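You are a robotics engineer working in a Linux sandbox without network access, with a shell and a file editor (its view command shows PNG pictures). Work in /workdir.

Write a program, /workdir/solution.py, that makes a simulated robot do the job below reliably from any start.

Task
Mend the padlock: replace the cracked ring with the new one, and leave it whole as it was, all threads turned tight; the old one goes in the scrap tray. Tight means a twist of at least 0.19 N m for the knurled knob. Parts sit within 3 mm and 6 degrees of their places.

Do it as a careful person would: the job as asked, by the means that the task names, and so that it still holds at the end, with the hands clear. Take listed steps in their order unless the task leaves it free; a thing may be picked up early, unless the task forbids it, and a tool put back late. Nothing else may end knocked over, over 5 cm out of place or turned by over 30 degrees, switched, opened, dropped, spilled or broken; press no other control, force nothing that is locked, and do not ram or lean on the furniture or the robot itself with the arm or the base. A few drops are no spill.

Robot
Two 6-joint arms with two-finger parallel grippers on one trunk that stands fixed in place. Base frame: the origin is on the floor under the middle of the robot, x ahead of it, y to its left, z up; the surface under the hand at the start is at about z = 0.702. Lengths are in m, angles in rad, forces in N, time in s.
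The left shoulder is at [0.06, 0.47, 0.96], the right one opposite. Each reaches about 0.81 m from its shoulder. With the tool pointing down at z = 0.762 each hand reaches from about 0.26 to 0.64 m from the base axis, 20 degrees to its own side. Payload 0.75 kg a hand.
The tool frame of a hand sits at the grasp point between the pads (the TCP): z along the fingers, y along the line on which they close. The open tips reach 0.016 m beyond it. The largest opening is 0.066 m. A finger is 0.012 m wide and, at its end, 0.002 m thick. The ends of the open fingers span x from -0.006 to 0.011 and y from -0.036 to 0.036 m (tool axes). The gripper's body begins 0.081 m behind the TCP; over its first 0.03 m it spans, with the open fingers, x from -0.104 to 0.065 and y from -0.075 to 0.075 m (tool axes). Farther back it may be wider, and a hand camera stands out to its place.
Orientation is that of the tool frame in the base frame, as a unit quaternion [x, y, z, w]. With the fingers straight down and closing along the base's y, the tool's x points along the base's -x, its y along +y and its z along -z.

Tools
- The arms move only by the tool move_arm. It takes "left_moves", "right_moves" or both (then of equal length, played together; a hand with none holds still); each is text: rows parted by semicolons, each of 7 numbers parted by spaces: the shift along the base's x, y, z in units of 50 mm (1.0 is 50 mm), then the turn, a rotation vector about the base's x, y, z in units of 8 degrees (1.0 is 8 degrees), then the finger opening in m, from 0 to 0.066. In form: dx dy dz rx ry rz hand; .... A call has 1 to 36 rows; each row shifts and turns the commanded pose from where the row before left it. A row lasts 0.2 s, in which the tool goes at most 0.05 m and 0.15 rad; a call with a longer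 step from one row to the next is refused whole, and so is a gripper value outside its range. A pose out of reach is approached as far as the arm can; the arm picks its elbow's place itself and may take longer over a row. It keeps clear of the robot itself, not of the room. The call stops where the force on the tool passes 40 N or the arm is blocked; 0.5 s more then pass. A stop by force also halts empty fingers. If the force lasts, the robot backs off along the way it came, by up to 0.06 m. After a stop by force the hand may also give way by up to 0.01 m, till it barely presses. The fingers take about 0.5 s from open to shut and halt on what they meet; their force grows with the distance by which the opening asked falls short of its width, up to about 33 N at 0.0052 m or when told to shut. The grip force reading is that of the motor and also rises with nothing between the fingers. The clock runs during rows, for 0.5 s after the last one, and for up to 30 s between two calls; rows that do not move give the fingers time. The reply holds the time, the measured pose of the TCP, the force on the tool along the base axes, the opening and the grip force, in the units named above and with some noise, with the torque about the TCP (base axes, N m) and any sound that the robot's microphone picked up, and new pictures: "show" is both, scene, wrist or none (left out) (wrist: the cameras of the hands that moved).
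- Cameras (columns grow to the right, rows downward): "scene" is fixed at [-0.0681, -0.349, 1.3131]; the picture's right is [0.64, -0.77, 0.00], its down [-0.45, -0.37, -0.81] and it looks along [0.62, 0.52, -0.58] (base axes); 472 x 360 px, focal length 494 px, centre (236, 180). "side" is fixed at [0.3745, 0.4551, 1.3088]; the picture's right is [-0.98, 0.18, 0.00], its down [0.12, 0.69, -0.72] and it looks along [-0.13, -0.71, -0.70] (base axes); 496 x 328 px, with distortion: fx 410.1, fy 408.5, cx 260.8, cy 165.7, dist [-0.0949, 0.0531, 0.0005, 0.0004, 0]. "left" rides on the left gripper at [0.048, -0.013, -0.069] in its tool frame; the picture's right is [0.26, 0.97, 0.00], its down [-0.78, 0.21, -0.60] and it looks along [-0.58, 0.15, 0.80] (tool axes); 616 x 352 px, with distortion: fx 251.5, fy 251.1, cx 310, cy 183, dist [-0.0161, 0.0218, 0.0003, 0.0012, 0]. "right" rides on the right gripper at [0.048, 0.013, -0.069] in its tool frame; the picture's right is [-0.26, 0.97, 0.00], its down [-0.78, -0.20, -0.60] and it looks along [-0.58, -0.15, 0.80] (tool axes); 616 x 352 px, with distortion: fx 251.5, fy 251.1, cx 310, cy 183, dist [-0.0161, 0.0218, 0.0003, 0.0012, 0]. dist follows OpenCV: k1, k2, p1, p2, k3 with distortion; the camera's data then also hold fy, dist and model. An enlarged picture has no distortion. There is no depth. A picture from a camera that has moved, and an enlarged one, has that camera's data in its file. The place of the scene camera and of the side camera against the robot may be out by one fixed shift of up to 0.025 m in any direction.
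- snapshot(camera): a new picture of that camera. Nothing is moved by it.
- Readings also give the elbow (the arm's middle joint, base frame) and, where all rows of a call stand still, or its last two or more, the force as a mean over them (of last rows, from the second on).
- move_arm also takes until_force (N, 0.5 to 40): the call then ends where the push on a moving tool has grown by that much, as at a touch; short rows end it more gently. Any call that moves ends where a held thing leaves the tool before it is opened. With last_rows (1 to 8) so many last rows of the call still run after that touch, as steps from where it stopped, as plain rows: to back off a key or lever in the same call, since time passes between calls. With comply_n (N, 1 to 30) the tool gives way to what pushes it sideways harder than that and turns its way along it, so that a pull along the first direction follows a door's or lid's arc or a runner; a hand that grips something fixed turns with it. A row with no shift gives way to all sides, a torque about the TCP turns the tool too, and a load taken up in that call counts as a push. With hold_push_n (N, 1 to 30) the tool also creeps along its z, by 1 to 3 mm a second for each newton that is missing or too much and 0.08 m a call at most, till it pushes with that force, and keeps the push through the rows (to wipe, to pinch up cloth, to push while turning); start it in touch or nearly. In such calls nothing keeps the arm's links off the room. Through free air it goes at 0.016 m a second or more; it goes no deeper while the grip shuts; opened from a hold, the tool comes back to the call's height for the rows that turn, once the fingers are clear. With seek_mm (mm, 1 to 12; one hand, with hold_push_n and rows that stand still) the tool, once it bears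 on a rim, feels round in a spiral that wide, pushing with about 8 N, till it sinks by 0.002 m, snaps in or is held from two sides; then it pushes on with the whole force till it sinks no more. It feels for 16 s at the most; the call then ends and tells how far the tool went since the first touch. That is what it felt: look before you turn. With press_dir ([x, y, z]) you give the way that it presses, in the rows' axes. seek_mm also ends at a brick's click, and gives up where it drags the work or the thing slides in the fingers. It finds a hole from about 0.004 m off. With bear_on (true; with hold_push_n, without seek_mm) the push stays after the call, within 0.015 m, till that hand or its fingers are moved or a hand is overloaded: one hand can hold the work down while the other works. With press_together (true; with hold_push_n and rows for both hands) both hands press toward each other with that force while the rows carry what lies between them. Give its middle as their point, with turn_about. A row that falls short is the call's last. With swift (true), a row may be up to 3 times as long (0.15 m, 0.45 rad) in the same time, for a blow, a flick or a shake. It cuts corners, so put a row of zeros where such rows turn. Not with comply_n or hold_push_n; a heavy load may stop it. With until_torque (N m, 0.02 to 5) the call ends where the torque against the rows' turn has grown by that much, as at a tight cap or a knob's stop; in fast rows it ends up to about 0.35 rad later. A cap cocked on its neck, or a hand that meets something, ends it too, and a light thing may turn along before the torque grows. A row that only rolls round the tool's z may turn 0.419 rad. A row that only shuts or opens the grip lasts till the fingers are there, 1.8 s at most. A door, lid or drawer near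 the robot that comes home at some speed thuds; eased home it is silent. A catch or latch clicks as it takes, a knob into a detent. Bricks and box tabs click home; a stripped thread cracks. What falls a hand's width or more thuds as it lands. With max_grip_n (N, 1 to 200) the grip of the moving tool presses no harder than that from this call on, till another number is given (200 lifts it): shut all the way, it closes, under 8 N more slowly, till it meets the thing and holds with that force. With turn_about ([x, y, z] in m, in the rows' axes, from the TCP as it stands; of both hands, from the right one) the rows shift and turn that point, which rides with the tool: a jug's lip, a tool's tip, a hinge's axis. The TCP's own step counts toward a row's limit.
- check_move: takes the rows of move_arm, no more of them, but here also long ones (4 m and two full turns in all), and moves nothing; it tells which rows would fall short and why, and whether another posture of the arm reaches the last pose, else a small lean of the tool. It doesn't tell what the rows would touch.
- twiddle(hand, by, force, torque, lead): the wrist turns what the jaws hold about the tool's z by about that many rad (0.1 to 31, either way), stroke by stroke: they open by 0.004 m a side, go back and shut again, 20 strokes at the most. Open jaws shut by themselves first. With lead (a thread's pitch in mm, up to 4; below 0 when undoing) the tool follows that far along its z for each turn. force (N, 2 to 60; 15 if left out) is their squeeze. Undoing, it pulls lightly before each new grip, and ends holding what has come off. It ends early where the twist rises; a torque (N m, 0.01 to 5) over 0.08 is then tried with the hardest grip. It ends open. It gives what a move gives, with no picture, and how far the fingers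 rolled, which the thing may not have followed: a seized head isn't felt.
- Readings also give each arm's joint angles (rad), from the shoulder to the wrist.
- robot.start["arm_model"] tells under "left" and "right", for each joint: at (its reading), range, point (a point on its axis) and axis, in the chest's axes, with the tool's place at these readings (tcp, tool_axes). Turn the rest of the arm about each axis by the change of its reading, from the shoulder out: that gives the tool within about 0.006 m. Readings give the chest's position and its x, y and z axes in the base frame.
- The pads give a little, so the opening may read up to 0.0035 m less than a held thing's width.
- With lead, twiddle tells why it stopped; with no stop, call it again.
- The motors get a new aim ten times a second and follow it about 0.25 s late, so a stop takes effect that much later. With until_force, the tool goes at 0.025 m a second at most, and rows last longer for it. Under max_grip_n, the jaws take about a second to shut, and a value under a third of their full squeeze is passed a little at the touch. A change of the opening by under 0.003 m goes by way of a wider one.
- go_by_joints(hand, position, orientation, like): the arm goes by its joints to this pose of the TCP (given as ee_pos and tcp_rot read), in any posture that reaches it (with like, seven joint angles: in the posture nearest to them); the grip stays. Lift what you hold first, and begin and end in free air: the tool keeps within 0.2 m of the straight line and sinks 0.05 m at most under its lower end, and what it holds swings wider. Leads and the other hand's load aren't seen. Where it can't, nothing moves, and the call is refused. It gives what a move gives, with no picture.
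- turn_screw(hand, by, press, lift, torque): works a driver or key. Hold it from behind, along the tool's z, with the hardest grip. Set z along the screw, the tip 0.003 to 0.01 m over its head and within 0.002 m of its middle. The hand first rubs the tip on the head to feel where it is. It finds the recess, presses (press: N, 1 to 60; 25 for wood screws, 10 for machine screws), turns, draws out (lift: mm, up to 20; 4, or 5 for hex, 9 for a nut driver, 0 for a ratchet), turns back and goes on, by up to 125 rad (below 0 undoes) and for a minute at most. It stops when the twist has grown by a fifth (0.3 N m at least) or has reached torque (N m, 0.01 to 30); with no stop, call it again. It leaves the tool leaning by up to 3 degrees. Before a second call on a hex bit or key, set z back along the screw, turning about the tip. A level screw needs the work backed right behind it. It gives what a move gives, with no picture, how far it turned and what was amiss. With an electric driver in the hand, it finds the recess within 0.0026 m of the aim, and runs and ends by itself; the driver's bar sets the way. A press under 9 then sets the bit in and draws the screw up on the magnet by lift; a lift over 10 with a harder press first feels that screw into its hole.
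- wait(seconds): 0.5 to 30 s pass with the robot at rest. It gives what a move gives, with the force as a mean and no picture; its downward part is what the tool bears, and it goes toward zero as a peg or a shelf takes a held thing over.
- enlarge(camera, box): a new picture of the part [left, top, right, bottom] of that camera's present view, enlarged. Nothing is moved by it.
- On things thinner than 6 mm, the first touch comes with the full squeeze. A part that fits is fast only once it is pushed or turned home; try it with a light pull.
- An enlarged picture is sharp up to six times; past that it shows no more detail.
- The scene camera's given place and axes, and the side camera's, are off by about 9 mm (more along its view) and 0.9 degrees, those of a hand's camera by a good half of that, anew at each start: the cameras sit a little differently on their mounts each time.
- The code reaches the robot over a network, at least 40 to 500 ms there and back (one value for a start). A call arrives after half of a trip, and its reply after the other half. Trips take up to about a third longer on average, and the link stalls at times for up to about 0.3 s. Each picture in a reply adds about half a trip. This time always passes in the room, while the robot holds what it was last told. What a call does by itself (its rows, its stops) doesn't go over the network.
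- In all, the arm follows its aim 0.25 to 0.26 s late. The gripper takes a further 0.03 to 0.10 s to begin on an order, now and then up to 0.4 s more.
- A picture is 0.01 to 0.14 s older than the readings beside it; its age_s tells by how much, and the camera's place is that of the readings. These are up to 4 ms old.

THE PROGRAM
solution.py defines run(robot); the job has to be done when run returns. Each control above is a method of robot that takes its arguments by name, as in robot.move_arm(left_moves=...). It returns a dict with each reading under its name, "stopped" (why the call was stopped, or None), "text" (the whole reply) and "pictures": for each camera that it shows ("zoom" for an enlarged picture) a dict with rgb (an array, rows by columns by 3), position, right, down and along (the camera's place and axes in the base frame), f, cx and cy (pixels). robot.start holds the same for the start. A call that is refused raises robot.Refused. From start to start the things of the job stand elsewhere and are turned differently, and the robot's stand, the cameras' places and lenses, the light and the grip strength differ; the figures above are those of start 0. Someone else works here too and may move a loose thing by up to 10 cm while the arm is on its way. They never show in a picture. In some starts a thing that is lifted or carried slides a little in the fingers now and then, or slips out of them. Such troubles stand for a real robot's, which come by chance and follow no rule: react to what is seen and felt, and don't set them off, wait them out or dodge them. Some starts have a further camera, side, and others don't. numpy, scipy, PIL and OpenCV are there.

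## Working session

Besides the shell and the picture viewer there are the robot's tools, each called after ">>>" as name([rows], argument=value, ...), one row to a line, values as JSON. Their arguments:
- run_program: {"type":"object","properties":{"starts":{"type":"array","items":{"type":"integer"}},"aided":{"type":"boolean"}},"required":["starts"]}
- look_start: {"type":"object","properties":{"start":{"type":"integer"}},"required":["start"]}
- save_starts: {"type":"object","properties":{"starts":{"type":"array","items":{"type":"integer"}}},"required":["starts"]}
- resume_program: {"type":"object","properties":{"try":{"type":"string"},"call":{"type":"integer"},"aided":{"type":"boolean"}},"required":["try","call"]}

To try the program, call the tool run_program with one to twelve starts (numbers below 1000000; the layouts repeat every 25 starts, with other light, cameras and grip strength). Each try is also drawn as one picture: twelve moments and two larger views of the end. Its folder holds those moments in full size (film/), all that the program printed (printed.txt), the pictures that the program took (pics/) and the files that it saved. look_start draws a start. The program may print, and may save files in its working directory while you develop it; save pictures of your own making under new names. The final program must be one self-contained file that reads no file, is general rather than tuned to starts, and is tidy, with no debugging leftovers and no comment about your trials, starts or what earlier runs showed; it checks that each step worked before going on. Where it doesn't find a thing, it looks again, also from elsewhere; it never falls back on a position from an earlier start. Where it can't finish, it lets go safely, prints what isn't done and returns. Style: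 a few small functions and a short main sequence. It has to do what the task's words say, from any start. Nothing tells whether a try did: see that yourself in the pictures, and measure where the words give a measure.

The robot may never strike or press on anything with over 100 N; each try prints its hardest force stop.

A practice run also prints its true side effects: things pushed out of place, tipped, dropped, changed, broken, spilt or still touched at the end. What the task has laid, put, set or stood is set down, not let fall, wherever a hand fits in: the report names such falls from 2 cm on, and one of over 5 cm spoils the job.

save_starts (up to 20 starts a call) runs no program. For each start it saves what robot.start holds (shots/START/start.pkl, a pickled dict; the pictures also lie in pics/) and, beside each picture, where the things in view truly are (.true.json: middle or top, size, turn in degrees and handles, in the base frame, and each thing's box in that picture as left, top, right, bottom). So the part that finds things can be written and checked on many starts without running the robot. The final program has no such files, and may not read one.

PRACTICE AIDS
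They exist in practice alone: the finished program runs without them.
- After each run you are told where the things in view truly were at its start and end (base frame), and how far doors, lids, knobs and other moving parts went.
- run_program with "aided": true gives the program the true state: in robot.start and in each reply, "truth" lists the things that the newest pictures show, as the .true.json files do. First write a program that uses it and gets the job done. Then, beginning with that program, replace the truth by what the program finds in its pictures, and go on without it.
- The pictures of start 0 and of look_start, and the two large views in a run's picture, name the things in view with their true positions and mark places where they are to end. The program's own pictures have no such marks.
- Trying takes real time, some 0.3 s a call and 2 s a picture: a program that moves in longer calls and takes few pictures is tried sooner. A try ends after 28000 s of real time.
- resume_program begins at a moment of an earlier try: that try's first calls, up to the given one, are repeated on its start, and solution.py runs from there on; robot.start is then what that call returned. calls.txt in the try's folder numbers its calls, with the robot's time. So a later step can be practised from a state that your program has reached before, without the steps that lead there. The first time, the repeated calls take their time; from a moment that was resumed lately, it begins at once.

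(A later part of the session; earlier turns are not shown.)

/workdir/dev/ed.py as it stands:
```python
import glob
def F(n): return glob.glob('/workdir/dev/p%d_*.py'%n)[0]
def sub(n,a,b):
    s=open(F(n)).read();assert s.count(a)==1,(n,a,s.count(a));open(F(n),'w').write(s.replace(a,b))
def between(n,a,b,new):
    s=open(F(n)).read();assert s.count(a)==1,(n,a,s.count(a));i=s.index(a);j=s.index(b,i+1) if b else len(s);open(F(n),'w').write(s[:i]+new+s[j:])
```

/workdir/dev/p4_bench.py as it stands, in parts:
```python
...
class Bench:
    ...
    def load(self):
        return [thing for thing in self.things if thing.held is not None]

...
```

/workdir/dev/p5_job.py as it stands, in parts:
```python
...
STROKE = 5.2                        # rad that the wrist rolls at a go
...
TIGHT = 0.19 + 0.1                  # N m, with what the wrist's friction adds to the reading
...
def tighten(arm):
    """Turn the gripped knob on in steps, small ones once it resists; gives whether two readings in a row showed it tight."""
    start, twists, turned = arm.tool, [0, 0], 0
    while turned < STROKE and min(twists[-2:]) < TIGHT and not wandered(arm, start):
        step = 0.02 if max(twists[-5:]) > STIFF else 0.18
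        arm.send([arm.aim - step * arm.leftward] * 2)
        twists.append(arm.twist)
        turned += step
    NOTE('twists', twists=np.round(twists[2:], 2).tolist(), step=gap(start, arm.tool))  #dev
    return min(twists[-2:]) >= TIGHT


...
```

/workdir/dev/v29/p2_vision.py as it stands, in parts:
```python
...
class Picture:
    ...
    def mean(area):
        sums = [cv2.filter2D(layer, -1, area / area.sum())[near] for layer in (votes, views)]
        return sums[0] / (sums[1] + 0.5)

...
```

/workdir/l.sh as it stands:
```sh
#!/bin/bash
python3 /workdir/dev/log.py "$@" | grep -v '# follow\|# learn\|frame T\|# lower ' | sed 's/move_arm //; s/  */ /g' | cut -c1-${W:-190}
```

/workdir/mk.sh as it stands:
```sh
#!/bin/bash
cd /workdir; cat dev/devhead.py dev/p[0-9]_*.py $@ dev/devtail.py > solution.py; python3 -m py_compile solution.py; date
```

```bash
cd /workdir && cat > dev/tw2.py <<'E'
import pickle,glob,sys,numpy as np
for s in sys.argv[1:]:
  for d in sorted(glob.glob('/workdir/runs/'+s.replace('.','_start'))):
    L=[e for e in pickle.load(open(d+'/log.pkl','rb')) if e[0] not in('dots','dots0')]
    i=[i for i,(n,k,r) in enumerate(L) if n=='note' and r['text']=='twists'][-1];t=L[i][1]['twists']
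    R=L[i-len(t):i];h='left' if 'left_moves' in R[0][1] else 'right'
    q=np.array([r[h+'_joint angles'][6] for n,k,r in R]);dq=np.r_[0,abs(np.diff(q))]
    print(d[-12:],' '.join('%s%d/%d'%('*'*int(g>.1),round(x*100),round(r[h+'_opening']*1e4)-250) for x,g,(n,k,r) in list(zip(t,dq,R))[-24:]))
E
python3 dev/tw2.py '032.*' 028.112 028.117 028.120
```

```text
032_start127 *4/10 *7/10 *5/10 *7/10 *10/10 *26/10 26/10 25/10 30/10 25/10 29/10 20/10 28/10 22/7 9/5 11/5 17/5 18/5 18/2 23/2 25/2 26/2 30/2 29/2
032_start128 5/9 *9/9 *12/5 10/5 10/5 12/5 15/5 16/5 20/5 19/5 27/5 23/5 23/5 27/5 29/5 32/5
032_start129 4/4 *4/4 *8/4 *5/4 *6/4 *5/4 *7/4 *13/4 4/4 15/4 14/4 13/4 12/4 16/4 17/4 16/4 15/4 22/4 24/4 29/4 27/4 30/4 32/4
032_start130 6/10 *7/10 *12/10 12/10 13/10 11/10 11/10 15/10 12/10 14/10 21/10 21/10 25/10 20/10 28/10 30/10 29/10 32/10 33/10
032_start132 *7/2 *3/2 *7/2 *3/2 *3/2 *10/2 *7/2 *1/2 *4/2 *6/2 *5/2 *7/2 *10/2 *6/2 *6/2 *6/2 *4/2 *7/2 *16/2 17/2 8/2 19/2 32/2 32/2
032_start134 7/4 *6/4 *17/4 15/4 23/4 20/4 26/4 26/4 31/4 31/4
032_start135 *7/10 *8/10 *5/10 *5/10 *3/10 *9/10 *8/10 *26/10 26/10 24/10 26/9 21/9 26/9 20/8 23/8 16/8 20/6 13/6 13/5 15/3 24/3 19/2 29/2 32/2
032_start137 8/9 *4/9 *6/9 *2/9 *7/8 *8/8 *6/8 *14/8 9/8 13/8 9/8 9/8 15/8 14/8 14/8 20/8 15/8 24/8 28/8 27/8 18/9 30/9 31/9
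032_start138 8/9 *29/9 27/9 19/9 26/9 26/9 19/9 23/8 23/8 18/8 14/6 13/6 10/4 17/4 15/4 5/3 24/3 30/3 37/3
032_start139 *4/4 *7/4 *5/4 *6/4 *3/4 *6/4 *11/4 8/4 9/4 10/4 12/4 13/4 12/4 10/4 18/4 15/4 19/4 17/4 25/4 21/4 24/4 25/4 33/4 29/4
032_start140 16/9 14/9 17/9 17/9 12/9 14/9 14/9 18/9 24/9 25/9 18/9 22/9 24/9 20/9 20/9 17/5 17/5 14/5 11/5 20/5 18/5 27/5 30/2 32/2
032_start141 6/5 *4/5 *7/5 *5/5 *4/5 *4/2 *21/5 22/2 16/2 24/2 21/2 25/2 26/2 29/2 31/2 30/2
028_start112 16/9 18/9 18/9 21/9 18/9 28/9 25/9 26/9 25/9 22/9 21/9 21/9 23/9 21/9 8/5 9/5 14/5 17/5 22/2 14/2 32/2 27/2 30/2 31/2
028_start117 14/9 15/9 11/9 7/9 12/9 9/9 16/9 21/9 22/9 22/6 23/6 18/6 21/6 12/6 17/6 17/3 10/3 22/3 23/3 26/3 32/3 29/3 35/3 37/3
028_start120 *10/6 *10/6 *7/6 *3/6 *8/3 *4/3 *7/3 *10/3 *15/3 13/3 16/3 14/3 7/3 6/3 3/3 9/3 18/3 20/3 20/3 20/3 23/3 26/3 33/3 31/3
```

```bash
cd /workdir && python3 - <<'E'
import pickle,numpy as np
L=[e for e in pickle.load(open('/workdir/runs/032_start132/log.pkl','rb')) if e[0] not in('dots','dots0')]
i=[i for i,(n,k,r) in enumerate(L) if n=='note' and r['text']=='twists'][-1]
for n,k,r in L[i-9:i+4]:
    if n=='move_arm': print(r['time'],r['left_joint angles'],r['left_ee_pos'],r['left_force'],r['left_wrist_torque'],k['left_moves'][:130])
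print(L[i-1][2]['text'])
E
```

```text
544.0 [0.73, 0.653, 0.0, 1.489, -0.035, 0.998, -0.476] [0.4232, 0.1523, 0.8002] [1.2, -1.1, -3.4] [0.01, -0.04, 0.06] -0.00018 -0.00024 -0.00001 0.05115 0.00300 -1.28814 0.00000; 0.00000 0.00000 0.00000 0.00000 0.00000 0.00000 0.00000
545.3 [0.73, 0.653, 0.0, 1.489, -0.035, 0.998, -0.658] [0.4233, 0.1523, 0.8002] [1.4, -1.3, -4.3] [0.01, 0.01, 0.04] -0.00022 -0.00021 -0.00001 0.05115 0.00300 -1.28814 0.00000; 0.00000 0.00000 0.00000 0.00000 0.00000 0.00000 0.00000
546.4 [0.73, 0.653, 0.0, 1.489, -0.035, 0.997, -0.834] [0.4234, 0.1523, 0.8002] [3.0, -1.2, -3.2] [0.05, 0.01, 0.07] -0.00026 -0.00016 -0.00001 0.05115 0.00300 -1.28814 0.00000; 0.00000 0.00000 0.00000 0.00000 0.00000 0.00000 0.00000
547.5 [0.73, 0.653, 0.0, 1.489, -0.033, 0.997, -1.012] [0.4234, 0.1523, 0.8001] [0.5, -1.3, -3.7] [-0.01, -0.1, 0.16] -0.00028 -0.00011 -0.00001 0.05115 0.00300 -1.28814 0.00000; 0.00000 0.00000 0.00000 0.00000 0.00000 0.00000 0.00000
548.6 [0.73, 0.653, 0.0, 1.489, -0.033, 0.997, -1.031] [0.4233, 0.1523, 0.8001] [0.8, -0.6, -3.4] [-0.1, -0.1, 0.17] -0.00003 -0.00001 -0.00000 0.00568 0.00033 -0.14313 0.00000; 0.00000 0.00000 0.00000 0.00000 0.00000 0.00000 0.00000
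549.7 [0.73, 0.653, 0.0, 1.489, -0.033, 0.998, -1.051] [0.4232, 0.1523, 0.8001] [0.9, -1.4, -3.5] [-0.14, -0.05, 0.08] -0.00003 -0.00001 -0.00000 0.00568 0.00033 -0.14313 0.00000; 0.00000 0.00000 0.00000 0.00000 0.00000 0.00000 0.00000
550.9 [0.73, 0.653, 0.0, 1.487, -0.031, 0.998, -1.073] [0.4232, 0.1524, 0.8002] [1.4, -0.7, -3.2] [-0.14, -0.02, 0.19] -0.00003 -0.00001 -0.00000 0.00568 0.00033 -0.14313 0.00000; 0.00000 0.00000 0.00000 0.00000 0.00000 0.00000 0.00000
552.0 [0.73, 0.654, 0.0, 1.487, -0.031, 1.0, -1.093] [0.4231, 0.1525, 0.8002] [0.1, 0.1, -4.0] [-0.05, -0.09, 0.32] -0.00003 -0.00001 -0.00000 0.00568 0.00033 -0.14313 0.00000; 0.00000 0.00000 0.00000 0.00000 0.00000 0.00000 0.00000
553.1 [0.73, 0.654, 0.0, 1.487, -0.031, 1.0, -1.114] [0.4231, 0.1526, 0.8002] [1.5, -1.6, -2.9] [-0.01, -0.05, 0.32] -0.00003 -0.00001 -0.00000 0.00568 0.00033 -0.14313 0.00000; 0.00000 0.00000 0.00000 0.00000 0.00000 0.00000 0.00000
554.2 [0.728, 0.654, 0.0, 1.487, -0.031, 1.0, -1.119] [0.4231, 0.1526, 0.8002] [1.9, -1.3, -4.2] [-0.09, 0.01, 0.03] -0.00709 0.01241 -0.01028 -0.01152 0.00535 0.07023 0.00000; 0.00000 0.00000 0.00000 0.00000 0.00000 0.00000 0.00000
555.4 [0.728, 0.654, 0.0, 1.487, -0.031, 1.002, -1.119] [0.4231, 0.153, 0.8004] [1.2, -1.5, -0.2] [-0.03, -0.01, 0.01] 0.00000 0.00000 0.00000 0.00000 0.00000 0.00000 0.04100
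556.9 [0.73, 0.6, 0.0, 1.475, -0.031, 1.068, -1.114] [0.4224, 0.1535, 0.8292] [0.6, -1.2, -1.5] [-0.02, -0.05, -0.02] 0.05000 -0.03646 0.31125 -0.07669 -0.08541 0.03291 0.04100; -0.00352 0.00262 0.14872 -0.00024 -0.00363 0.01083 0.04100; -0.00352 0
time: 553.1
left_ee_pos: [0.4231, 0.1526, 0.8002]
left_tcp_rot: [0.801, 0.598, 0.013, -0.002]
left_force: [1.5, -1.6, -2.9]
left_wrist_torque: [-0.01, -0.05, 0.32]
left_opening: 0.0252
left_grip_force: 33.0
left_joint angles: [0.73, 0.654, 0.0, 1.487, -0.031, 1.0, -1.114]
left_elbow: [0.2312, 0.3169, 1.1621]
right_ee_pos: [0.3323, -0.4202, 1.0502]
right_tcp_rot: [0.001, 1.0, 0.004, 0.005]
right_force: [0.5, 0.0, -1.3]
right_wrist_torque: [-0.03, 0.01, 0.03]
right_opening: 0.0659
right_grip_force: 0.0
right_joint angles: [0.176, -0.279, 0.0, 1.899, 0.005, 1.51, 0.178]
right_elbow: [0.035, -0.4741, 1.265]
left joints allow a turn about the tool's z of: [1.92, -4.189]
chest position: [0.0, -0.0001, 0.96]
chest axes: [[1.0, 0.0, -0.0001], [0.0, 1.0, 0.0], [0.0001, 0.0, 1.0]]
```

```bash
cd /workdir && python3 - <<'E'
import pickle,numpy as np
for run in '033','034':
    L=[e for e in pickle.load(open('/workdir/runs/%s_start132/log.pkl'%run,'rb')) if e[0] in('move_arm','wait')]
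    X=[]
    for i in range(len(L)-2):
        if L[i][0]=='move_arm' and L[i+1][0]=='wait' and L[i+2][0]=='wait':
            X.append([L[i+j][2]['left_wrist_torque'][2] for j in range(3)])
    X=np.array(X);print(X.shape,'within-position sd',X.std(axis=1,ddof=1).mean().round(3),'col means',X[60:86].mean(axis=0).round(3))
    print(' '.join('%d,%d,%d'%tuple(np.round(x*100)) for x in X[56:86]))
    for lo,hi in (0,.1),(.1,.2),(.2,.3),(.3,.5):
        m=(abs(X.mean(1))>lo)&(abs(X.mean(1))<=hi);print(lo,m.sum(),np.sqrt(X[m].var(axis=1,ddof=1).mean()).round(3) if m.any() else '')
print(L[-1][2]['text'][:400])
E
```

```text
(128, 3) within-position sd 0.034 col means [0.222 0.153 0.127]
10,7,8 8,5,4 11,11,9 10,10,6 13,11,9 11,9,3 8,10,8 13,7,10 11,4,9 16,11,10 12,9,13 10,11,8 15,7,10 15,9,10 20,14,8 26,13,12 21,16,12 26,18,15 23,16,9 23,18,15 25,14,13 24,17,17 29,18,16 28,19,11 32,18,16 34,21,15 37,29,19 33,25,17 31,26,21 42,27,23
0 90 0.026
0.1 30 0.063
0.2 6 0.081
0.3 1 0.1
(128, 3) within-position sd 0.045 col means [0.384 0.303 0.248]
27,17,14 33,24,14 33,21,18 32,23,16 30,22,21 40,26,20 24,15,19 29,25,19 41,27,16 33,29,21 35,28,22 39,28,23 35,40,23 34,31,23 38,32,29 48,37,28 46,37,30 43,34,25 37,31,25 41,28,26 51,36,27 35,30,26 40,32,26 48,35,31 36,24,23 32,29,28 41,31,30 39,32,25 42,34,29 42,34,31
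0 54 0.03
0.1 42 0.051
0.2 17 0.078
0.3 15 0.078
time: 1034.4
left_ee_pos: [0.4274, 0.1471, 0.8384]
left_tcp_rot: [0.195, 0.981, 0.008, 0.018]
left_force: [-0.7, 0.7, -1.1]
left_mean force: [-0.31, -0.08, -0.4]
left_wrist_torque: [-0.05, -0.03, 0.04]
left_opening: 0.0414
left_grip_force: 0.1
left_joint angles: [0.735, 0.597, 0.0, 1.447, -0.037, 1.077, 0.358]
left_elbow: [0.222, 0.3239, 1.175]
right_ee_pos: [0.3321, -0.4204, 1.0502]
right_tcp_rot
```

```bash
cd /workdir && python3 - <<'E'
import pickle,numpy as np
for run in '033','034':
    L=[e for e in pickle.load(open('/workdir/runs/%s_start132/log.pkl'%run,'rb')) if e[0] in('move_arm','wait')]
    X=[]
    for i in range(len(L)-2):
        if L[i][0]=='move_arm' and L[i+1][0]=='wait' and L[i+2][0]=='wait':
            X.append([L[i+j][2]['left_wrist_torque'][2] for j in range(3)])
    X=np.round(np.array(X)*100).astype(int)
    for a,b in (0,26),(26,86),(86,112): print(run,*X[a:b,0])
E
```

```text
033 -4 -9 -6 -8 -6 -9 -2 -8 -6 -7 -8 -7 -4 -13 -7 -9 -6 -8 -8 -4 -4 -8 -8 -9 -5 -9
033 -3 11 6 3 4 5 8 5 12 3 6 1 5 3 4 5 6 12 3 4 6 7 4 10 6 9 4 10 6 8 10 8 11 10 13 11 8 13 11 16 12 10 15 15 20 26 21 26 23 23 25 24 29 28 32 34 37 33 31 42
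033 -10 -12 -9 -13 -10 -19 -20 -10 -23 -28 -18 -24 -27 -25 -24 -21 -27 -23 -19 -17 -11 -19 -8 -13 -9 -8
034 0 0 -13 -13 -18 -24 -23 -17 -18 -16 -19 -14 -9 -20 -10 -10 -14 -10 -9 -9 -13 -5 -14 -5 -13 -6
034 7 4 7 6 10 5 10 16 9 12 11 11 12 10 8 12 19 12 13 19 21 18 17 22 14 21 27 22 24 33 27 33 33 32 30 40 24 29 41 33 35 39 35 34 38 48 46 43 37 41 51 35 40 48 36 32 41 39 42 42
034 -10 -11 -9 -19 -21 -24 -18 -22 -23 -17 -23 -19 -21 -14 -17 -10 -3 -13 -16 -26 -18 -24 -27 -30 -32 -31
```

```bash
cd /workdir && python3 - <<'E'
exec(open('/workdir/dev/ed.py').read())
sub(5,"gives whether two readings in a row showed it tight.","gives whether four readings showed it tight.")
sub(5,"arm.tool, [0, 0], 0\n    while turned < STROKE and min(twists[-2:]) < TIGHT and","arm.tool, [0] * 4, 0\n    while turned < STROKE and sorted(twists)[-4] < TIGHT and")
sub(5,"np.round(twists[2:], 2)","np.round(twists[4:], 2)")
sub(5,"    return min(twists[-2:]) >= TIGHT","    return sorted(twists)[-4] >= TIGHT")
E
./mk.sh; for s in 128 129 130 134 137 138; do echo == $s; W=150 ./l.sh 032.$s | grep -v settle | grep -B3 TROUBLE | grep -v "^--"; done
```

```text
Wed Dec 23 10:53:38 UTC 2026
== 128
215 # seated miss=[-1.2 1. 0. ][-0.1 0. -0. ]
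215 # STEP step=screw_on thing=knob
217 # inspect thing=knob step=[ 2.4 -5.6 0. ][ 0. -0. -0.6] share=-0.01563 T=[-16.4 72.8 11.1] yaw -74.5 tilt 0.1
217 # TROUBLE why=the knob is not where it should be
== 129
119 # pick T=[18.7 0.2 65.7] yaw 1.3 tilt 0.0 tool=[22.2 0.3 79.7] yaw -178.7 tilt 180.0
123 # closed miss=[-1.6 0.9 -1.1][-0.5 -0.4 0. ] opening=0.0357
124 258.4 l [0.499, 0.094, 0.8093] F [-2.9, 2.5, 0.0] M [-0.04, -0.04, 0.03] g 0.0 25.9 j3 0.83 j6 0.76 stopped in row 3 (left hand): the held thing l
124 # TROUBLE why=stopped in row 3 (left hand): the held thing left the tool; the commanded pose is now the measured one
273 # seated miss=[-1.2 -0.1 0. ][-0. 0.1 0.6]
273 # STEP step=screw_on thing=knob
275 # inspect thing=knob step=[-4.4 -1. 0. ][-0. 0. 0.5] share=0.1323 T=[-15.1 78.7 11.2] yaw -89.3 tilt 0.0
275 # TROUBLE why=the knob is not where it should be
== 130
204 # inspect thing=end plate step=[ 0.1 0.3 -0.2][-0. -0.5 0.1] share=0.7443 T=[ 44.2 108.9 44.6] yaw 105.0 tilt 1.0
204 # held step=[ 0.6 0.2 -0.6][ 0.5 -0.5 -179.9]
205 365.1 l [0.459, 0.1899, 0.8111] F [0.4, -0.1, 1.1] M [-0.03, 0.04, -0.05] g 0.0 16.2 j3 1.48 j6 -1.74 stopped in row 12 (left hand): the held thin
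205 # TROUBLE why=stopped in row 12 (left hand): the held thing left the tool; the commanded pose is now the measured one
263 # inspect thing=knob step=[ 0. -0.1 1.3][ 0.2 -0.4 -0.1] share=0.5593 T=[-6.4 78.8 50.1] yaw -95.2 tilt 0.8
263 # held step=[ 0.3 0. -1.8][0.1 0.5 6.2]
264 509.9 l [0.4237, 0.1827, 0.8142] F [2.1, -1.2, 0.2] M [-0.04, 0.0, 0.02] g 0.0 21.3 j3 1.59 j6 1.08 stopped in row 20 (left hand): the held thing 
264 # TROUBLE why=stopped in row 20 (left hand): the held thing left the tool; the commanded pose is now the measured one
== 134
36 # loosen twist=-0.06927 step=[ 0. -0.2 0. ][-0.2 0.2 22.2]
42 # inspect thing=knob step=[-0.3 -0.4 0.1][-0. 0. 0.] share=0.7168 T=[-0.2 -0.4 81.9] yaw 0.0 tilt 0.0
44 # closed miss=[-0.9 0.2 3.2][ 0.1 0. -0. ] opening=0.0254
44 # TROUBLE why=the fingers did not meet the knob squarely
== 137
122 # closed miss=[ 0.6 -0.2 0.7][-0.3 -0.2 -0.2] opening=0.0356
123 # pull step=[-0.9 0.5 12.9][ 0. 0.1 -0. ] pull=3.4
124 246.0 l [0.4444, 0.0949, 0.8315] F [0.3, 0.1, -0.1] M [0.05, 0.03, 0.01] g 0.0 22.0 j3 1.18 j6 0.83 stopped in row 7 (left hand): the held thing l
124 # TROUBLE why=stopped in row 7 (left hand): the held thing left the tool; the commanded pose is now the measured one
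== 138
122 # inspect thing=end plate step=[-0.8 0.1 0.7][-0. -0. 1.2] share=0.8927 T=[18.2 0.1 65.7] yaw 1.2 tilt 0.0
122 # pick T=[18.2 0.1 65.7] yaw 1.2 tilt 0.0 tool=[21.7 0.1 79.7] yaw -178.8 tilt 180.0
125 # closed miss=[ 0.1 -0.5 2.2][-0. -0.1 -0. ] opening=0.0355
125 # TROUBLE why=the fingers did not meet the end plate squarely
```

>>> run_program(starts=[150,151,156,158,161,168,170,171,172,173,174,169])

```text
start 150: the program ran to its end; ended at 718 s after 407 calls; force stops 0; side effects: none; picture: runs/035_start150/film.png
truly, at the start (base frame, m): letter ring middle [0.425, -0.05, 0.73], turned -90.0 degrees; letter ring middle [0.425, -0.05, 0.742], turned -90.0 degrees; letter ring middle [0.425, -0.05, 0.754], turned -90.0 degrees; new ring middle [0.365, -0.038, 0.718], turned 169.0 degrees; end plate middle [0.444, -0.05, 0.777], turned -90.0 degrees; knurled knob middle [0.425, -0.05, 0.792], turned -90.0 degrees; cracked ring middle [0.425, -0.05, 0.766], turned -90.0 degrees; scrap top [0.408, 0.053, 0.716], turned -151.0 degrees; padlock frame middle [0.444, -0.05, 0.751], turned -90.0 degrees; scrap tray middle [0.408, 0.053, 0.723], turned -151.0 degrees; mending board middle [0.425, -0.05, 0.711], turned -90.0 degrees
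truly, at the end (base frame, m): letter ring middle [0.424, -0.05, 0.73], turned -91.0 degrees; letter ring middle [0.424, -0.05, 0.742], turned -91.0 degrees; letter ring middle [0.424, -0.05, 0.754], turned -91.0 degrees; new ring middle [0.424, -0.05, 0.766], turned -91.0 degrees; end plate middle [0.444, -0.051, 0.777], turned -92.0 degrees; knurled knob middle [0.424, -0.05, 0.792], turned 127.0 degrees; cracked ring middle [0.408, 0.051, 0.722], turned -89.0 degrees; scrap top [0.409, 0.053, 0.716], turned -153.0 degrees; spanner middle [0.34, 0.65, 0.706], turned -10.0 degrees; steel tray middle [0.61, 0.425, 0.716], turned -88.0 degrees
The padlock is mended.

start 151: the program ran to its end; ended at 813 s after 453 calls; force stops 0; side effects: none; picture: runs/035_start151/film.png
truly, at the start (base frame, m): letter ring middle [0.425, 0.0, 0.73], turned -90.0 degrees; letter ring middle [0.425, 0.0, 0.742], turned -90.0 degrees; letter ring middle [0.425, 0.0, 0.754], turned -90.0 degrees; new ring middle [0.36, -0.062, 0.718], turned 83.0 degrees; end plate middle [0.444, 0.0, 0.777], turned -90.0 degrees; knurled knob middle [0.425, 0.0, 0.792], turned -90.0 degrees; cracked ring middle [0.425, 0.0, 0.766], turned -90.0 degrees; scrap top [0.32, 0.063, 0.713], turned 97.0 degrees; scrap tray middle [0.318, 0.063, 0.72], turned 97.0 degrees; padlock frame middle [0.444, 0.0, 0.751], turned -90.0 degrees; mending board middle [0.425, 0.0, 0.711], turned -90.0 degrees; large screwdriver middle [0.791, -0.135, 0.955], turned 96.0 degrees; striped rag middle [0.82, 0.12, 0.956], its own corners [[0.787, 0.302, 0.942], [0.748, -0.006, 0.942], [0.916, 0.007, 0.942], [0.934, 0.194, 0.942]], 60% lying open
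truly, at the end (base frame, m): letter ring middle [0.424, 0.001, 0.73], turned -90.0 degrees; letter ring middle [0.424, 0.001, 0.742], turned -90.0 degrees; letter ring middle [0.424, 0.001, 0.754], turned -87.0 degrees; new ring middle [0.424, 0.001, 0.766], turned -91.0 degrees; end plate middle [0.443, 0.0, 0.777], turned -92.0 degrees; knurled knob middle [0.424, 0.001, 0.792], turned -141.0 degrees; cracked ring middle [0.317, 0.062, 0.719], turned -76.0 degrees; scrap top [0.318, 0.063, 0.713], turned 96.0 degrees
Trouble: the fingers did not meet the knob squarely
Trouble: stopped in row 13 (left hand): the held thing left the tool; the commanded pose is now the measured one
Trouble: the knob is not where it should be
Trouble: the fingers did not meet the knob squarely
The padlock is mended.

start 156: the program ran to its end; ended at 698 s after 393 calls; force stops 0; side effects: none; picture: runs/035_start156/film.png
truly, at the start (base frame, m): letter ring middle [0.525, 0.1, 0.73], turned -90.0 degrees; letter ring middle [0.525, 0.1, 0.742], turned -90.0 degrees; letter ring middle [0.525, 0.1, 0.754], turned -90.0 degrees; new ring middle [0.427, 0.326, 0.708], turned -7.0 degrees; end plate middle [0.544, 0.1, 0.777], turned -90.0 degrees; knurled knob middle [0.525, 0.1, 0.792], turned -90.0 degrees; cracked ring middle [0.525, 0.1, 0.766], turned -90.0 degrees; scrap top [0.47, 0.18, 0.716], turned 90.0 degrees; scrap tray middle [0.47, 0.18, 0.723], turned 90.0 degrees; padlock frame middle [0.544, 0.1, 0.751], turned -90.0 degrees; mending board middle [0.525, 0.1, 0.711], turned -90.0 degrees
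truly, at the end (base frame, m): letter ring middle [0.524, 0.101, 0.73], turned -91.0 degrees; letter ring middle [0.524, 0.101, 0.742], turned -91.0 degrees; letter ring middle [0.524, 0.101, 0.754], turned -91.0 degrees; new ring middle [0.524, 0.101, 0.766], turned -91.0 degrees; end plate middle [0.543, 0.1, 0.777], turned -92.0 degrees; knurled knob middle [0.524, 0.101, 0.792], turned 169.0 degrees; cracked ring middle [0.468, 0.18, 0.722], turned -92.0 degrees; scrap top [0.47, 0.18, 0.716], turned 90.0 degrees; scrap tray middle [0.47, 0.18, 0.723], turned 90.0 degrees
The padlock is mended.

start 158: the program ran to its end; ended at 670 s after 402 calls; force stops 0; side effects: none; picture: runs/035_start158/film.png
truly, at the start (base frame, m): letter ring middle [0.475, -0.05, 0.73], turned -90.0 degrees; letter ring middle [0.475, -0.05, 0.742], turned -90.0 degrees; letter ring middle [0.475, -0.05, 0.754], turned -90.0 degrees; new ring middle [0.409, 0.083, 0.718], turned 92.0 degrees; end plate middle [0.494, -0.05, 0.777], turned -90.0 degrees; knurled knob middle [0.475, -0.05, 0.792], turned -90.0 degrees; cracked ring middle [0.475, -0.05, 0.766], turned -90.0 degrees; scrap top [0.496, -0.147, 0.716], turned -54.0 degrees; padlock frame middle [0.494, -0.05, 0.751], turned -90.0 degrees; mending board middle [0.475, -0.05, 0.711], turned -90.0 degrees; scrap tray middle [0.496, -0.147, 0.723], turned -54.0 degrees
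truly, at the end (base frame, m): letter ring middle [0.471, -0.052, 0.73], turned -92.0 degrees; letter ring middle [0.471, -0.052, 0.742], turned -92.0 degrees; letter ring middle [0.471, -0.052, 0.754], turned -92.0 degrees; new ring middle [0.471, -0.052, 0.766], turned -92.0 degrees; end plate middle [0.49, -0.052, 0.777], turned -93.0 degrees; knurled knob middle [0.471, -0.052, 0.792], turned 66.0 degrees; cracked ring middle [0.493, -0.147, 0.722], turned -84.0 degrees; scrap top [0.492, -0.149, 0.716], turned -54.0 degrees; spanner middle [0.39, 0.65, 0.706], turned -10.0 degrees
The padlock is mended.

start 161: the program ran to its end; ended at 661 s after 438 calls; force stops 0; side effects: none; picture: runs/035_start161/film.png
truly, at the start (base frame, m): letter ring middle [0.475, 0.05, 0.73], turned -90.0 degrees; letter ring middle [0.475, 0.05, 0.742], turned -90.0 degrees; letter ring middle [0.475, 0.05, 0.754], turned -90.0 degrees; new ring middle [0.574, 0.009, 0.713], turned 26.0 degrees; end plate middle [0.494, 0.05, 0.777], turned -90.0 degrees; knurled knob middle [0.475, 0.05, 0.792], turned -90.0 degrees; cracked ring middle [0.475, 0.05, 0.766], turned -90.0 degrees; scrap top [0.466, 0.183, 0.716], turned -167.0 degrees; scrap tray middle [0.466, 0.183, 0.723], turned -167.0 degrees; padlock frame middle [0.494, 0.05, 0.751], turned -90.0 degrees; mending board middle [0.475, 0.05, 0.711], turned -90.0 degrees
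truly, at the end (base frame, m): letter ring middle [0.474, 0.05, 0.73], turned -92.0 degrees; letter ring middle [0.474, 0.05, 0.742], turned -92.0 degrees; letter ring middle [0.474, 0.05, 0.754], turned -91.0 degrees; new ring middle [0.474, 0.05, 0.766], turned -91.0 degrees; end plate middle [0.493, 0.05, 0.777], turned -92.0 degrees; knurled knob middle [0.474, 0.051, 0.792], turned 145.0 degrees; cracked ring middle [0.465, 0.183, 0.722], turned 32.0 degrees; scrap top [0.466, 0.183, 0.716], turned -168.0 degrees; scrap tray middle [0.466, 0.183, 0.723], turned -168.0 degrees
Trouble: something is in the way of the hand
The padlock is mended.

start 168: the program ran to its end; ended at 857 s after 481 calls; force stops 0; side effects: none; picture: runs/035_start168/film.png
truly, at the start (base frame, m): letter ring middle [0.475, -0.05, 0.73], turned -90.0 degrees; letter ring middle [0.475, -0.05, 0.742], turned -90.0 degrees; letter ring middle [0.475, -0.05, 0.754], turned -90.0 degrees; new ring middle [0.487, 0.074, 0.718], turned 23.0 degrees; end plate middle [0.494, -0.05, 0.777], turned -90.0 degrees; knurled knob middle [0.475, -0.05, 0.792], turned -90.0 degrees; cracked ring middle [0.475, -0.05, 0.766], turned -90.0 degrees; scrap top [0.475, -0.165, 0.716], turned -90.0 degrees; scrap tray middle [0.475, -0.165, 0.723], turned -90.0 degrees; padlock frame middle [0.494, -0.05, 0.751], turned -90.0 degrees; mending board middle [0.475, -0.05, 0.711], turned -90.0 degrees
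truly, at the end (base frame, m): letter ring middle [0.468, -0.055, 0.73], turned -91.0 degrees; letter ring middle [0.468, -0.055, 0.742], turned -91.0 degrees; letter ring middle [0.468, -0.055, 0.754], turned -91.0 degrees; new ring middle [0.468, -0.055, 0.766], turned -91.0 degrees; end plate middle [0.487, -0.055, 0.777], turned -92.0 degrees; knurled knob middle [0.468, -0.055, 0.792], turned 102.0 degrees; cracked ring middle [0.47, -0.17, 0.722], turned -92.0 degrees; scrap top [0.47, -0.17, 0.716], turned -89.0 degrees; spanner middle [0.39, 0.65, 0.706], turned -10.0 degrees; scrap tray middle [0.47, -0.17, 0.723], turned -89.0 degrees
Trouble: the end plate is not where it should be
The padlock is mended.

start 170: the program ran to its end; ended at 900 s after 533 calls; force stops 0; side effects: none; picture: runs/035_start170/film.png
truly, at the start (base frame, m): letter ring middle [0.475, 0.05, 0.73], turned -90.0 degrees; letter ring middle [0.475, 0.05, 0.742], turned -90.0 degrees; letter ring middle [0.475, 0.05, 0.754], turned -90.0 degrees; new ring middle [0.482, 0.226, 0.715], turned -139.0 degrees; end plate middle [0.494, 0.05, 0.777], turned -90.0 degrees; knurled knob middle [0.475, 0.05, 0.792], turned -90.0 degrees; cracked ring middle [0.475, 0.05, 0.766], turned -90.0 degrees; scrap top [0.475, -0.065, 0.716], turned -90.0 degrees; scrap tray middle [0.475, -0.065, 0.723], turned -90.0 degrees; padlock frame middle [0.494, 0.05, 0.751], turned -90.0 degrees; mending board middle [0.475, 0.05, 0.711], turned -90.0 degrees
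truly, at the end (base frame, m): letter ring middle [0.471, 0.054, 0.73], turned -91.0 degrees; letter ring middle [0.471, 0.054, 0.742], turned -91.0 degrees; letter ring middle [0.471, 0.054, 0.754], turned -91.0 degrees; new ring middle [0.471, 0.054, 0.766], turned -91.0 degrees; end plate middle [0.49, 0.053, 0.777], turned -93.0 degrees; knurled knob middle [0.471, 0.053, 0.792], turned -137.0 degrees; cracked ring middle [0.471, -0.064, 0.722], turned -46.0 degrees; scrap top [0.473, -0.064, 0.716], turned -90.0 degrees
Trouble: the end plate does not go over the spindle
The padlock is mended.

start 171: the program ran to its end; ended at 626 s after 420 calls; force stops 0; side effects: none; picture: runs/035_start171/film.png
truly, at the start (base frame, m): letter ring middle [0.475, 0.05, 0.73], turned -90.0 degrees; letter ring middle [0.475, 0.05, 0.742], turned -90.0 degrees; letter ring middle [0.475, 0.05, 0.754], turned -90.0 degrees; new ring middle [0.383, 0.112, 0.715], turned -57.0 degrees; end plate middle [0.494, 0.05, 0.777], turned -90.0 degrees; knurled knob middle [0.475, 0.05, 0.792], turned -90.0 degrees; cracked ring middle [0.475, 0.05, 0.766], turned -90.0 degrees; scrap top [0.475, -0.065, 0.716], turned -90.0 degrees; scrap tray middle [0.475, -0.065, 0.723], turned -90.0 degrees; padlock frame middle [0.494, 0.05, 0.751], turned -90.0 degrees; mending board middle [0.475, 0.05, 0.711], turned -90.0 degrees
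truly, at the end (base frame, m): letter ring middle [0.472, 0.052, 0.73], turned -92.0 degrees; letter ring middle [0.472, 0.052, 0.742], turned -92.0 degrees; letter ring middle [0.472, 0.052, 0.754], turned -92.0 degrees; new ring middle [0.472, 0.052, 0.766], turned -92.0 degrees; end plate middle [0.491, 0.052, 0.777], turned -93.0 degrees; knurled knob middle [0.472, 0.052, 0.792], turned 147.0 degrees; cracked ring middle [0.472, -0.064, 0.722], turned -89.0 degrees; scrap top [0.472, -0.062, 0.716], turned -90.0 degrees
The padlock is mended.

start 172: the program ran to its end; ended at 626 s after 375 calls; force stops 0; side effects: none; picture: runs/035_start172/film.png
truly, at the start (base frame, m): letter ring middle [0.425, 0.0, 0.73], turned -90.0 degrees; letter ring middle [0.425, 0.0, 0.742], turned -90.0 degrees; letter ring middle [0.425, 0.0, 0.754], turned -90.0 degrees; new ring middle [0.473, 0.112, 0.718], turned -63.0 degrees; end plate middle [0.444, 0.0, 0.777], turned -90.0 degrees; knurled knob middle [0.425, 0.0, 0.792], turned -90.0 degrees; cracked ring middle [0.425, 0.0, 0.766], turned -90.0 degrees; scrap top [0.324, 0.024, 0.714], turned -62.0 degrees; scrap tray middle [0.323, 0.024, 0.721], turned -62.0 degrees; padlock frame middle [0.444, 0.0, 0.751], turned -90.0 degrees; mending board middle [0.425, 0.0, 0.711], turned -90.0 degrees
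truly, at the end (base frame, m): letter ring middle [0.424, 0.0, 0.73], turned -91.0 degrees; letter ring middle [0.424, 0.0, 0.742], turned -91.0 degrees; letter ring middle [0.424, 0.0, 0.754], turned -91.0 degrees; new ring middle [0.424, 0.0, 0.766], turned -91.0 degrees; end plate middle [0.444, 0.0, 0.777], turned -92.0 degrees; knurled knob middle [0.425, 0.0, 0.792], turned -107.0 degrees; cracked ring middle [0.322, 0.023, 0.719], turned -45.0 degrees; scrap top [0.322, 0.024, 0.713], turned -63.0 degrees; spanner middle [0.34, 0.7, 0.706], turned -10.0 degrees; steel tray middle [0.61, 0.475, 0.716], turned -88.0 degrees
The padlock is mended.

start 173: the program ran to its end; ended at 664 s after 416 calls; force stops 0; side effects: none; picture: runs/035_start173/film.png
truly, at the start (base frame, m): letter ring middle [0.425, 0.0, 0.73], turned -90.0 degrees; letter ring middle [0.425, 0.0, 0.742], turned -90.0 degrees; letter ring middle [0.425, 0.0, 0.754], turned -90.0 degrees; new ring middle [0.523, 0.05, 0.713], turned -119.0 degrees; end plate middle [0.444, 0.0, 0.777], turned -90.0 degrees; knurled knob middle [0.425, 0.0, 0.792], turned -90.0 degrees; cracked ring middle [0.425, 0.0, 0.766], turned -90.0 degrees; scrap top [0.365, 0.133, 0.716], turned -2.0 degrees; scrap tray middle [0.365, 0.133, 0.723], turned -2.0 degrees; padlock frame middle [0.444, 0.0, 0.751], turned -90.0 degrees; mending board middle [0.425, 0.0, 0.711], turned -90.0 degrees; striped rag middle [0.82, 0.12, 0.956], its own corners [[0.787, 0.302, 0.942], [0.748, -0.006, 0.942], [0.916, 0.007, 0.942], [0.934, 0.194, 0.942]], 60% lying open
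truly, at the end (base frame, m): letter ring middle [0.423, -0.002, 0.73], turned -94.0 degrees; letter ring middle [0.423, -0.002, 0.742], turned -94.0 degrees; letter ring middle [0.423, -0.002, 0.754], turned -94.0 degrees; new ring middle [0.422, -0.002, 0.766], turned -91.0 degrees; end plate middle [0.442, -0.002, 0.777], turned -93.0 degrees; knurled knob middle [0.422, -0.002, 0.792], turned 106.0 degrees; cracked ring middle [0.362, 0.132, 0.722], turned -78.0 degrees; scrap top [0.364, 0.132, 0.716], turned -3.0 degrees; scrap tray middle [0.364, 0.132, 0.723], turned -3.0 degrees; steel tray middle [0.61, 0.475, 0.716], turned -88.0 degrees
The padlock is mended.

start 174: the program ran to its end; ended at 638 s after 438 calls; force stops 0; side effects: none; picture: runs/035_start174/film.png
truly, at the start (base frame, m): letter ring middle [0.475, 0.15, 0.73], turned -90.0 degrees; letter ring middle [0.475, 0.15, 0.742], turned -90.0 degrees; letter ring middle [0.475, 0.15, 0.754], turned -90.0 degrees; new ring middle [0.345, 0.23, 0.708], turned 170.0 degrees; end plate middle [0.494, 0.15, 0.777], turned -90.0 degrees; knurled knob middle [0.475, 0.15, 0.792], turned -90.0 degrees; cracked ring middle [0.475, 0.15, 0.766], turned -90.0 degrees; scrap top [0.53, 0.065, 0.716], turned -180.0 degrees; scrap tray middle [0.53, 0.065, 0.723], turned -180.0 degrees; padlock frame middle [0.494, 0.15, 0.751], turned -90.0 degrees; mending board middle [0.475, 0.15, 0.711], turned -90.0 degrees
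truly, at the end (base frame, m): letter ring middle [0.474, 0.151, 0.73], turned -92.0 degrees; letter ring middle [0.474, 0.151, 0.742], turned -92.0 degrees; letter ring middle [0.474, 0.152, 0.754], turned -90.0 degrees; new ring middle [0.474, 0.152, 0.766], turned -90.0 degrees; end plate middle [0.492, 0.15, 0.777], turned -92.0 degrees; knurled knob middle [0.474, 0.151, 0.792], turned 110.0 degrees; cracked ring middle [0.532, 0.063, 0.722], turned -87.0 degrees; scrap top [0.529, 0.066, 0.716], turned -180.0 degrees; padlock frame middle [0.493, 0.151, 0.751], turned -92.0 degrees
Trouble: something is in the way of the hand
The padlock is mended.

start 169: the program ran to its end; ended at 576 s after 356 calls; force stops 0; side effects: none; picture: runs/035_start169/film.png
truly, at the start (base frame, m): letter ring middle [0.425, 0.1, 0.73], turned -90.0 degrees; letter ring middle [0.425, 0.1, 0.742], turned -90.0 degrees; letter ring middle [0.425, 0.1, 0.754], turned -90.0 degrees; new ring middle [0.331, 0.199, 0.714], turned 129.0 degrees; end plate middle [0.444, 0.1, 0.777], turned -90.0 degrees; knurled knob middle [0.425, 0.1, 0.792], turned -90.0 degrees; cracked ring middle [0.425, 0.1, 0.766], turned -90.0 degrees; scrap top [0.426, 0.013, 0.716], turned 91.0 degrees; scrap tray middle [0.426, 0.013, 0.723], turned 91.0 degrees; padlock frame middle [0.444, 0.1, 0.751], turned -90.0 degrees; mending board middle [0.425, 0.1, 0.711], turned -90.0 degrees
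truly, at the end (base frame, m): letter ring middle [0.425, 0.1, 0.73], turned -91.0 degrees; letter ring middle [0.425, 0.1, 0.742], turned -91.0 degrees; letter ring middle [0.425, 0.1, 0.754], turned -91.0 degrees; new ring middle [0.425, 0.1, 0.766], turned -91.0 degrees; end plate middle [0.444, 0.099, 0.777], turned -92.0 degrees; knurled knob middle [0.425, 0.1, 0.792], turned 149.0 degrees; cracked ring middle [0.426, 0.012, 0.722], turned -69.0 degrees; scrap top [0.427, 0.011, 0.716], turned 91.0 degrees
The padlock is mended.
```

```bash
cd /workdir; python3 dev/tw2.py '035.*' | awk '{printf "%s ", $1; for(i=NF-9;i<=NF;i++) printf "%s ", $i; print ""}'; for s in 161 174; do echo == $s; W=150 ./l.sh 035.$s | grep -B19 TROUBLE | grep -v "^--"; done
```

```text
035_start150 -1/4 11/4 14/4 19/4 24/4 23/4 27/1 30/1 29/4 39/4 
035_start151 17/7 15/7 21/7 25/7 31/7 28/7 32/7 35/7 29/7 37/7 
035_start156 18/2 15/2 17/2 20/2 32/2 16/2 31/2 28/2 36/2 35/2 
035_start158 18/2 17/2 20/2 28/2 24/2 25/2 33/2 33/2 35/2 38/2 
035_start161 *3/5 *3/5 *9/5 *10/5 *22/5 24/5 31/5 30/5 37/5 33/5 
035_start168 12/4 16/4 15/3 21/3 21/3 27/3 34/3 29/3 29/3 34/3 
035_start169 *10/7 *7/7 *24/7 16/7 24/7 27/7 34/7 33/7 38/9 34/9 
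035_start170 19/2 21/2 21/2 28/2 23/2 26/2 33/2 32/2 32/2 33/2 
035_start171 20/4 24/4 22/4 21/4 27/4 27/4 35/4 35/4 35/4 37/4 
035_start172 *16/3 26/3 18/3 25/3 27/3 31/3 28/3 34/3 37/3 37/3 
035_start173 16/4 19/4 28/4 29/4 21/4 30/4 28/4 28/4 35/4 40/4 
035_start174 17/11 17/11 20/11 20/11 26/11 17/11 31/11 32/11 31/11 29/11 
== 161
340 # settle miss=[-0.8 0.2 -0. ][-0.4 0.1 -0. ]
341 # closed miss=[-0.9 0.6 -0.9][-0.4 0.2 0.1] opening=0.0252
347 # inspect thing=knob step=[ 0.6 0.2 -1.2][-0. -0. 0.] share=0.7322 T=[ 0.3 0.3 82.5] yaw 0.0 tilt 0.0
347 # settle miss=[-1.9 3. -6.3][-0.1 0.3 0.5]
348 # settle miss=[-1.1 1.5 -0. ][-0.9 -0.3 0.1]
348 # settle miss=[ -1.1 1.5 -26.5][-0.9 -0.3 0.1]
349 # settle miss=[-0.7 2.9 0. ][ 0.2 0.3 -0.2]
350 # settle miss=[-1.6 1.5 -3.3][-0.3 0.4 -0. ]
351 # settle miss=[-1.3 1.1 0. ][-0.7 0. -0. ]
352 # settle miss=[-2.6 2.7 -5.9][-0.5 0.2 -0. ]
353 # settle miss=[-1.9 1.5 -0. ][-1. -0.2 -0. ]
354 # settle miss=[-2.1 2.2 -3.3][-0.9 -0.2 -0. ]
355 # settle miss=[-0.9 1.5 0. ][-1.5 -0.9 -0. ]
356 # settle miss=[-3.3 2.8 -4.9][-1.2 -0.4 -0.1]
357 # settle miss=[-3.2 2.8 -6.3][-1.3 -0.4 -0.1]
358 # settle miss=[-2.1 2. -0. ][-1.5 -0.7 -0.1]
359 # settle miss=[-2.2 2.2 -0. ][-1.5 -0.7 -0.1]
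360 # settle miss=[-2.3 2.5 -5.8][-1.5 -0.7 -0. ]
361 # settle miss=[-3.2 3.2 -7. ][-1.2 -0.5 -0.1]
362 # TROUBLE why=something is in the way of the hand
== 174
253 # lifted pull=3.3
254 # inspect thing=end plate step=[ 1.3 0.2 -1.4][-0.3 -1.7 -0.7] share=0.8334 T=[ 24.1 128.1 42.7] yaw -15.9 tilt 1.9
254 # held step=[-0.5 0.6 2.2][-0.2 -2.2 0.7]
256 # inspect thing=end plate step=[-0.4 -0.1 0.4][-0.1 0.3 0.2] share=0.8715 T=[ 20.8 -0.8 101.5] yaw 0.6 tilt 0.5
256 # held step=[-0. 0.5 1.8][-0.1 -1.9 0.5]
256 # settle miss=[ -1.5 -0.1 -14. ][ 0.4 -0.1 -0.7]
257 # settle miss=[-3.7 1.4 -2.7][ 0.5 0.3 -0. ]
258 # settle miss=[-1.5 1.1 -0. ][ 0.3 -0.4 -0.1]
259 # settle miss=[-2.8 2.1 -5.6][ 0.3 -0.4 -0.1]
260 # settle miss=[-2.5 1.4 -0. ][-0.2 -1. -0. ]
261 # settle miss=[-2.4 2.1 -4.9][-0.3 -1.3 -0. ]
262 # settle miss=[-2.5 1.4 -0. ][-0.8 -1.8 -0. ]
263 # settle miss=[-3.9 2.5 -7.1][-0.7 -1.9 0. ]
264 # settle miss=[-3.2 2. -0. ][-1.4 -2.7 0.1]
265 # settle miss=[-5.4 2.7 -0. ][ 0.2 0.7 -0.1]
266 # settle miss=[-5.1 2.7 -0. ][0.4 0.8 0.1]
267 # settle miss=[-3.7 2.7 -8.1][0.1 0. 0.1]
268 # settle miss=[-5.6 4. -5.8][0.6 0.8 0.1]
269 # settle miss=[-4.1 3.2 -0. ][0.5 0.6 0.1]
270 # TROUBLE why=something is in the way of the hand
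```

```bash
cd /workdir && W=150 ./l.sh 035.170 | grep -B19 -A22 TROUBLE | grep -v "^--"
```

```text
229 # settle miss=[-0.7 0.9 -0. ][-0.3 -0.8 0. ]
230 # settle miss=[ -3.2 3.6 -14.6][ 0.3 -0.2 -0. ]
231 # settle miss=[-1.7 1.1 -0. ][0.1 0.2 0.1]
232 # settle miss=[ -2.7 2.5 -11. ][ 0.4 0.4 -0.1]
233 # settle miss=[-1.4 1.1 0. ][ 0.1 0.1 -0.1]
234 # settle miss=[-2.4 2.1 -9.1][ 0.4 0.4 -0.2]
235 # settle miss=[-1.3 1. -0. ][-0.2 -0.2 -0.1]
236 # settle miss=[ -2.7 2.5 -12.9][ 0.2 0.2 -0.1]
237 # settle miss=[-1.6 1.3 -0. ][0.3 0.3 0. ]
238 # settle miss=[-1.1 0.8 -0. ][0.2 0.2 0. ]
239 # settle miss=[-1.9 1.5 -5.1][0.3 0.4 0. ]
240 # settle miss=[-1.2 0.8 -0. ][-0.2 -0.1 -0. ]
241 # settle miss=[ -3.1 2.6 -13.9][ 0.1 0.2 -0.1]
247 # lowered miss=[ -3.7 3.9 -17.6][-0.4 -0.3 -0.1]
250 # lowered miss=[ -4. 2.5 -13.5][-0.4 -0.3 -0.1]
254 # lowered miss=[ -4.8 4.1 -12.7][ 1.4 -0.8 0.2]
257 # lowered miss=[ -5. 4.4 -13.8][ 1.9 -1.4 -0.1]
261 # lowered miss=[ -5.3 4.5 -12.9][ 2.5 -1.7 0.1]
264 # lowered miss=[-2.3 2.9 -7.8][ 2.1 -2.6 0. ]
266 # TROUBLE why=the end plate does not go over the spindle
266 # STEP step=fit_on thing=end plate
267 # pull step=[ 2.8 -2.6 16.2][-0.7 -1. -0.1] pull=3.1
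270 # seated miss=[-1.6 3.5 -7.6][ 2. -2.6 0.1]
271 # set down T=[ 30. 120. 5.3] yaw 150.3 tilt 2.1 tool=[ 31.9 118.9 24. ] yaw 150.0 tilt 180.0
271 # settle miss=[ -0.3 1.4 -19.4][ 0.4 0.6 -0.2]
272 # settle miss=[-1.6 2.9 -6.5][ 0.8 0.9 -0. ]
273 # settle miss=[-1.8 1.9 -5.7][ 0.7 1. -0.4]
274 # settle miss=[-2.2 1.9 -5.1][ 0.7 1.2 -0.3]
275 # settle miss=[-1.3 1.4 -0. ][ 0.4 1. -0. ]
280 # lowered miss=[-1.7 0.8 -1.3][ 0.3 0.3 -0. ]
282 # STEP step=fit_on thing=end plate
292 # inspect thing=end plate share=0.8009 T=[ 31.1 118.9 4. ] yaw 149.8 tilt 0.0
292 # seated miss=[ -11.5 -119.3 61. ][ -0. 0. -149.1]
295 # inspect thing=end plate step=[0.5 0.4 0.3][-0.1 -0.1 -0. ] share=0.7981 T=[ 31.6 119.3 4.3] yaw 149.8 tilt 0.2
295 # pick T=[ 31.6 119.3 4.3] yaw 149.8 tilt 0.2 tool=[ 35.7 117. 18.6] yaw 149.8 tilt 175.2
295 # settle miss=[ -0.4 -0.1 -25.5][-0.1 0.1 0.1]
296 # settle miss=[-2.1 1.2 -0. ][ 0.3 0.5 -0. ]
297 # settle miss=[-0.5 0. -0. ][-0.1 -0.1 -0.1]
297 # settle miss=[ -0.5 0. -14.1][-0.1 -0.1 -0.1]
298 # settle miss=[ 1.1 -1.2 1.6][-0.3 -0.3 -0. ]
299 # settle miss=[ 0.7 -0.9 1.1][-0.3 -0.2 -0. ]
300 # settle miss=[ 0.4 -0.8 0. ][-0.3 -0.2 -0. ]
```

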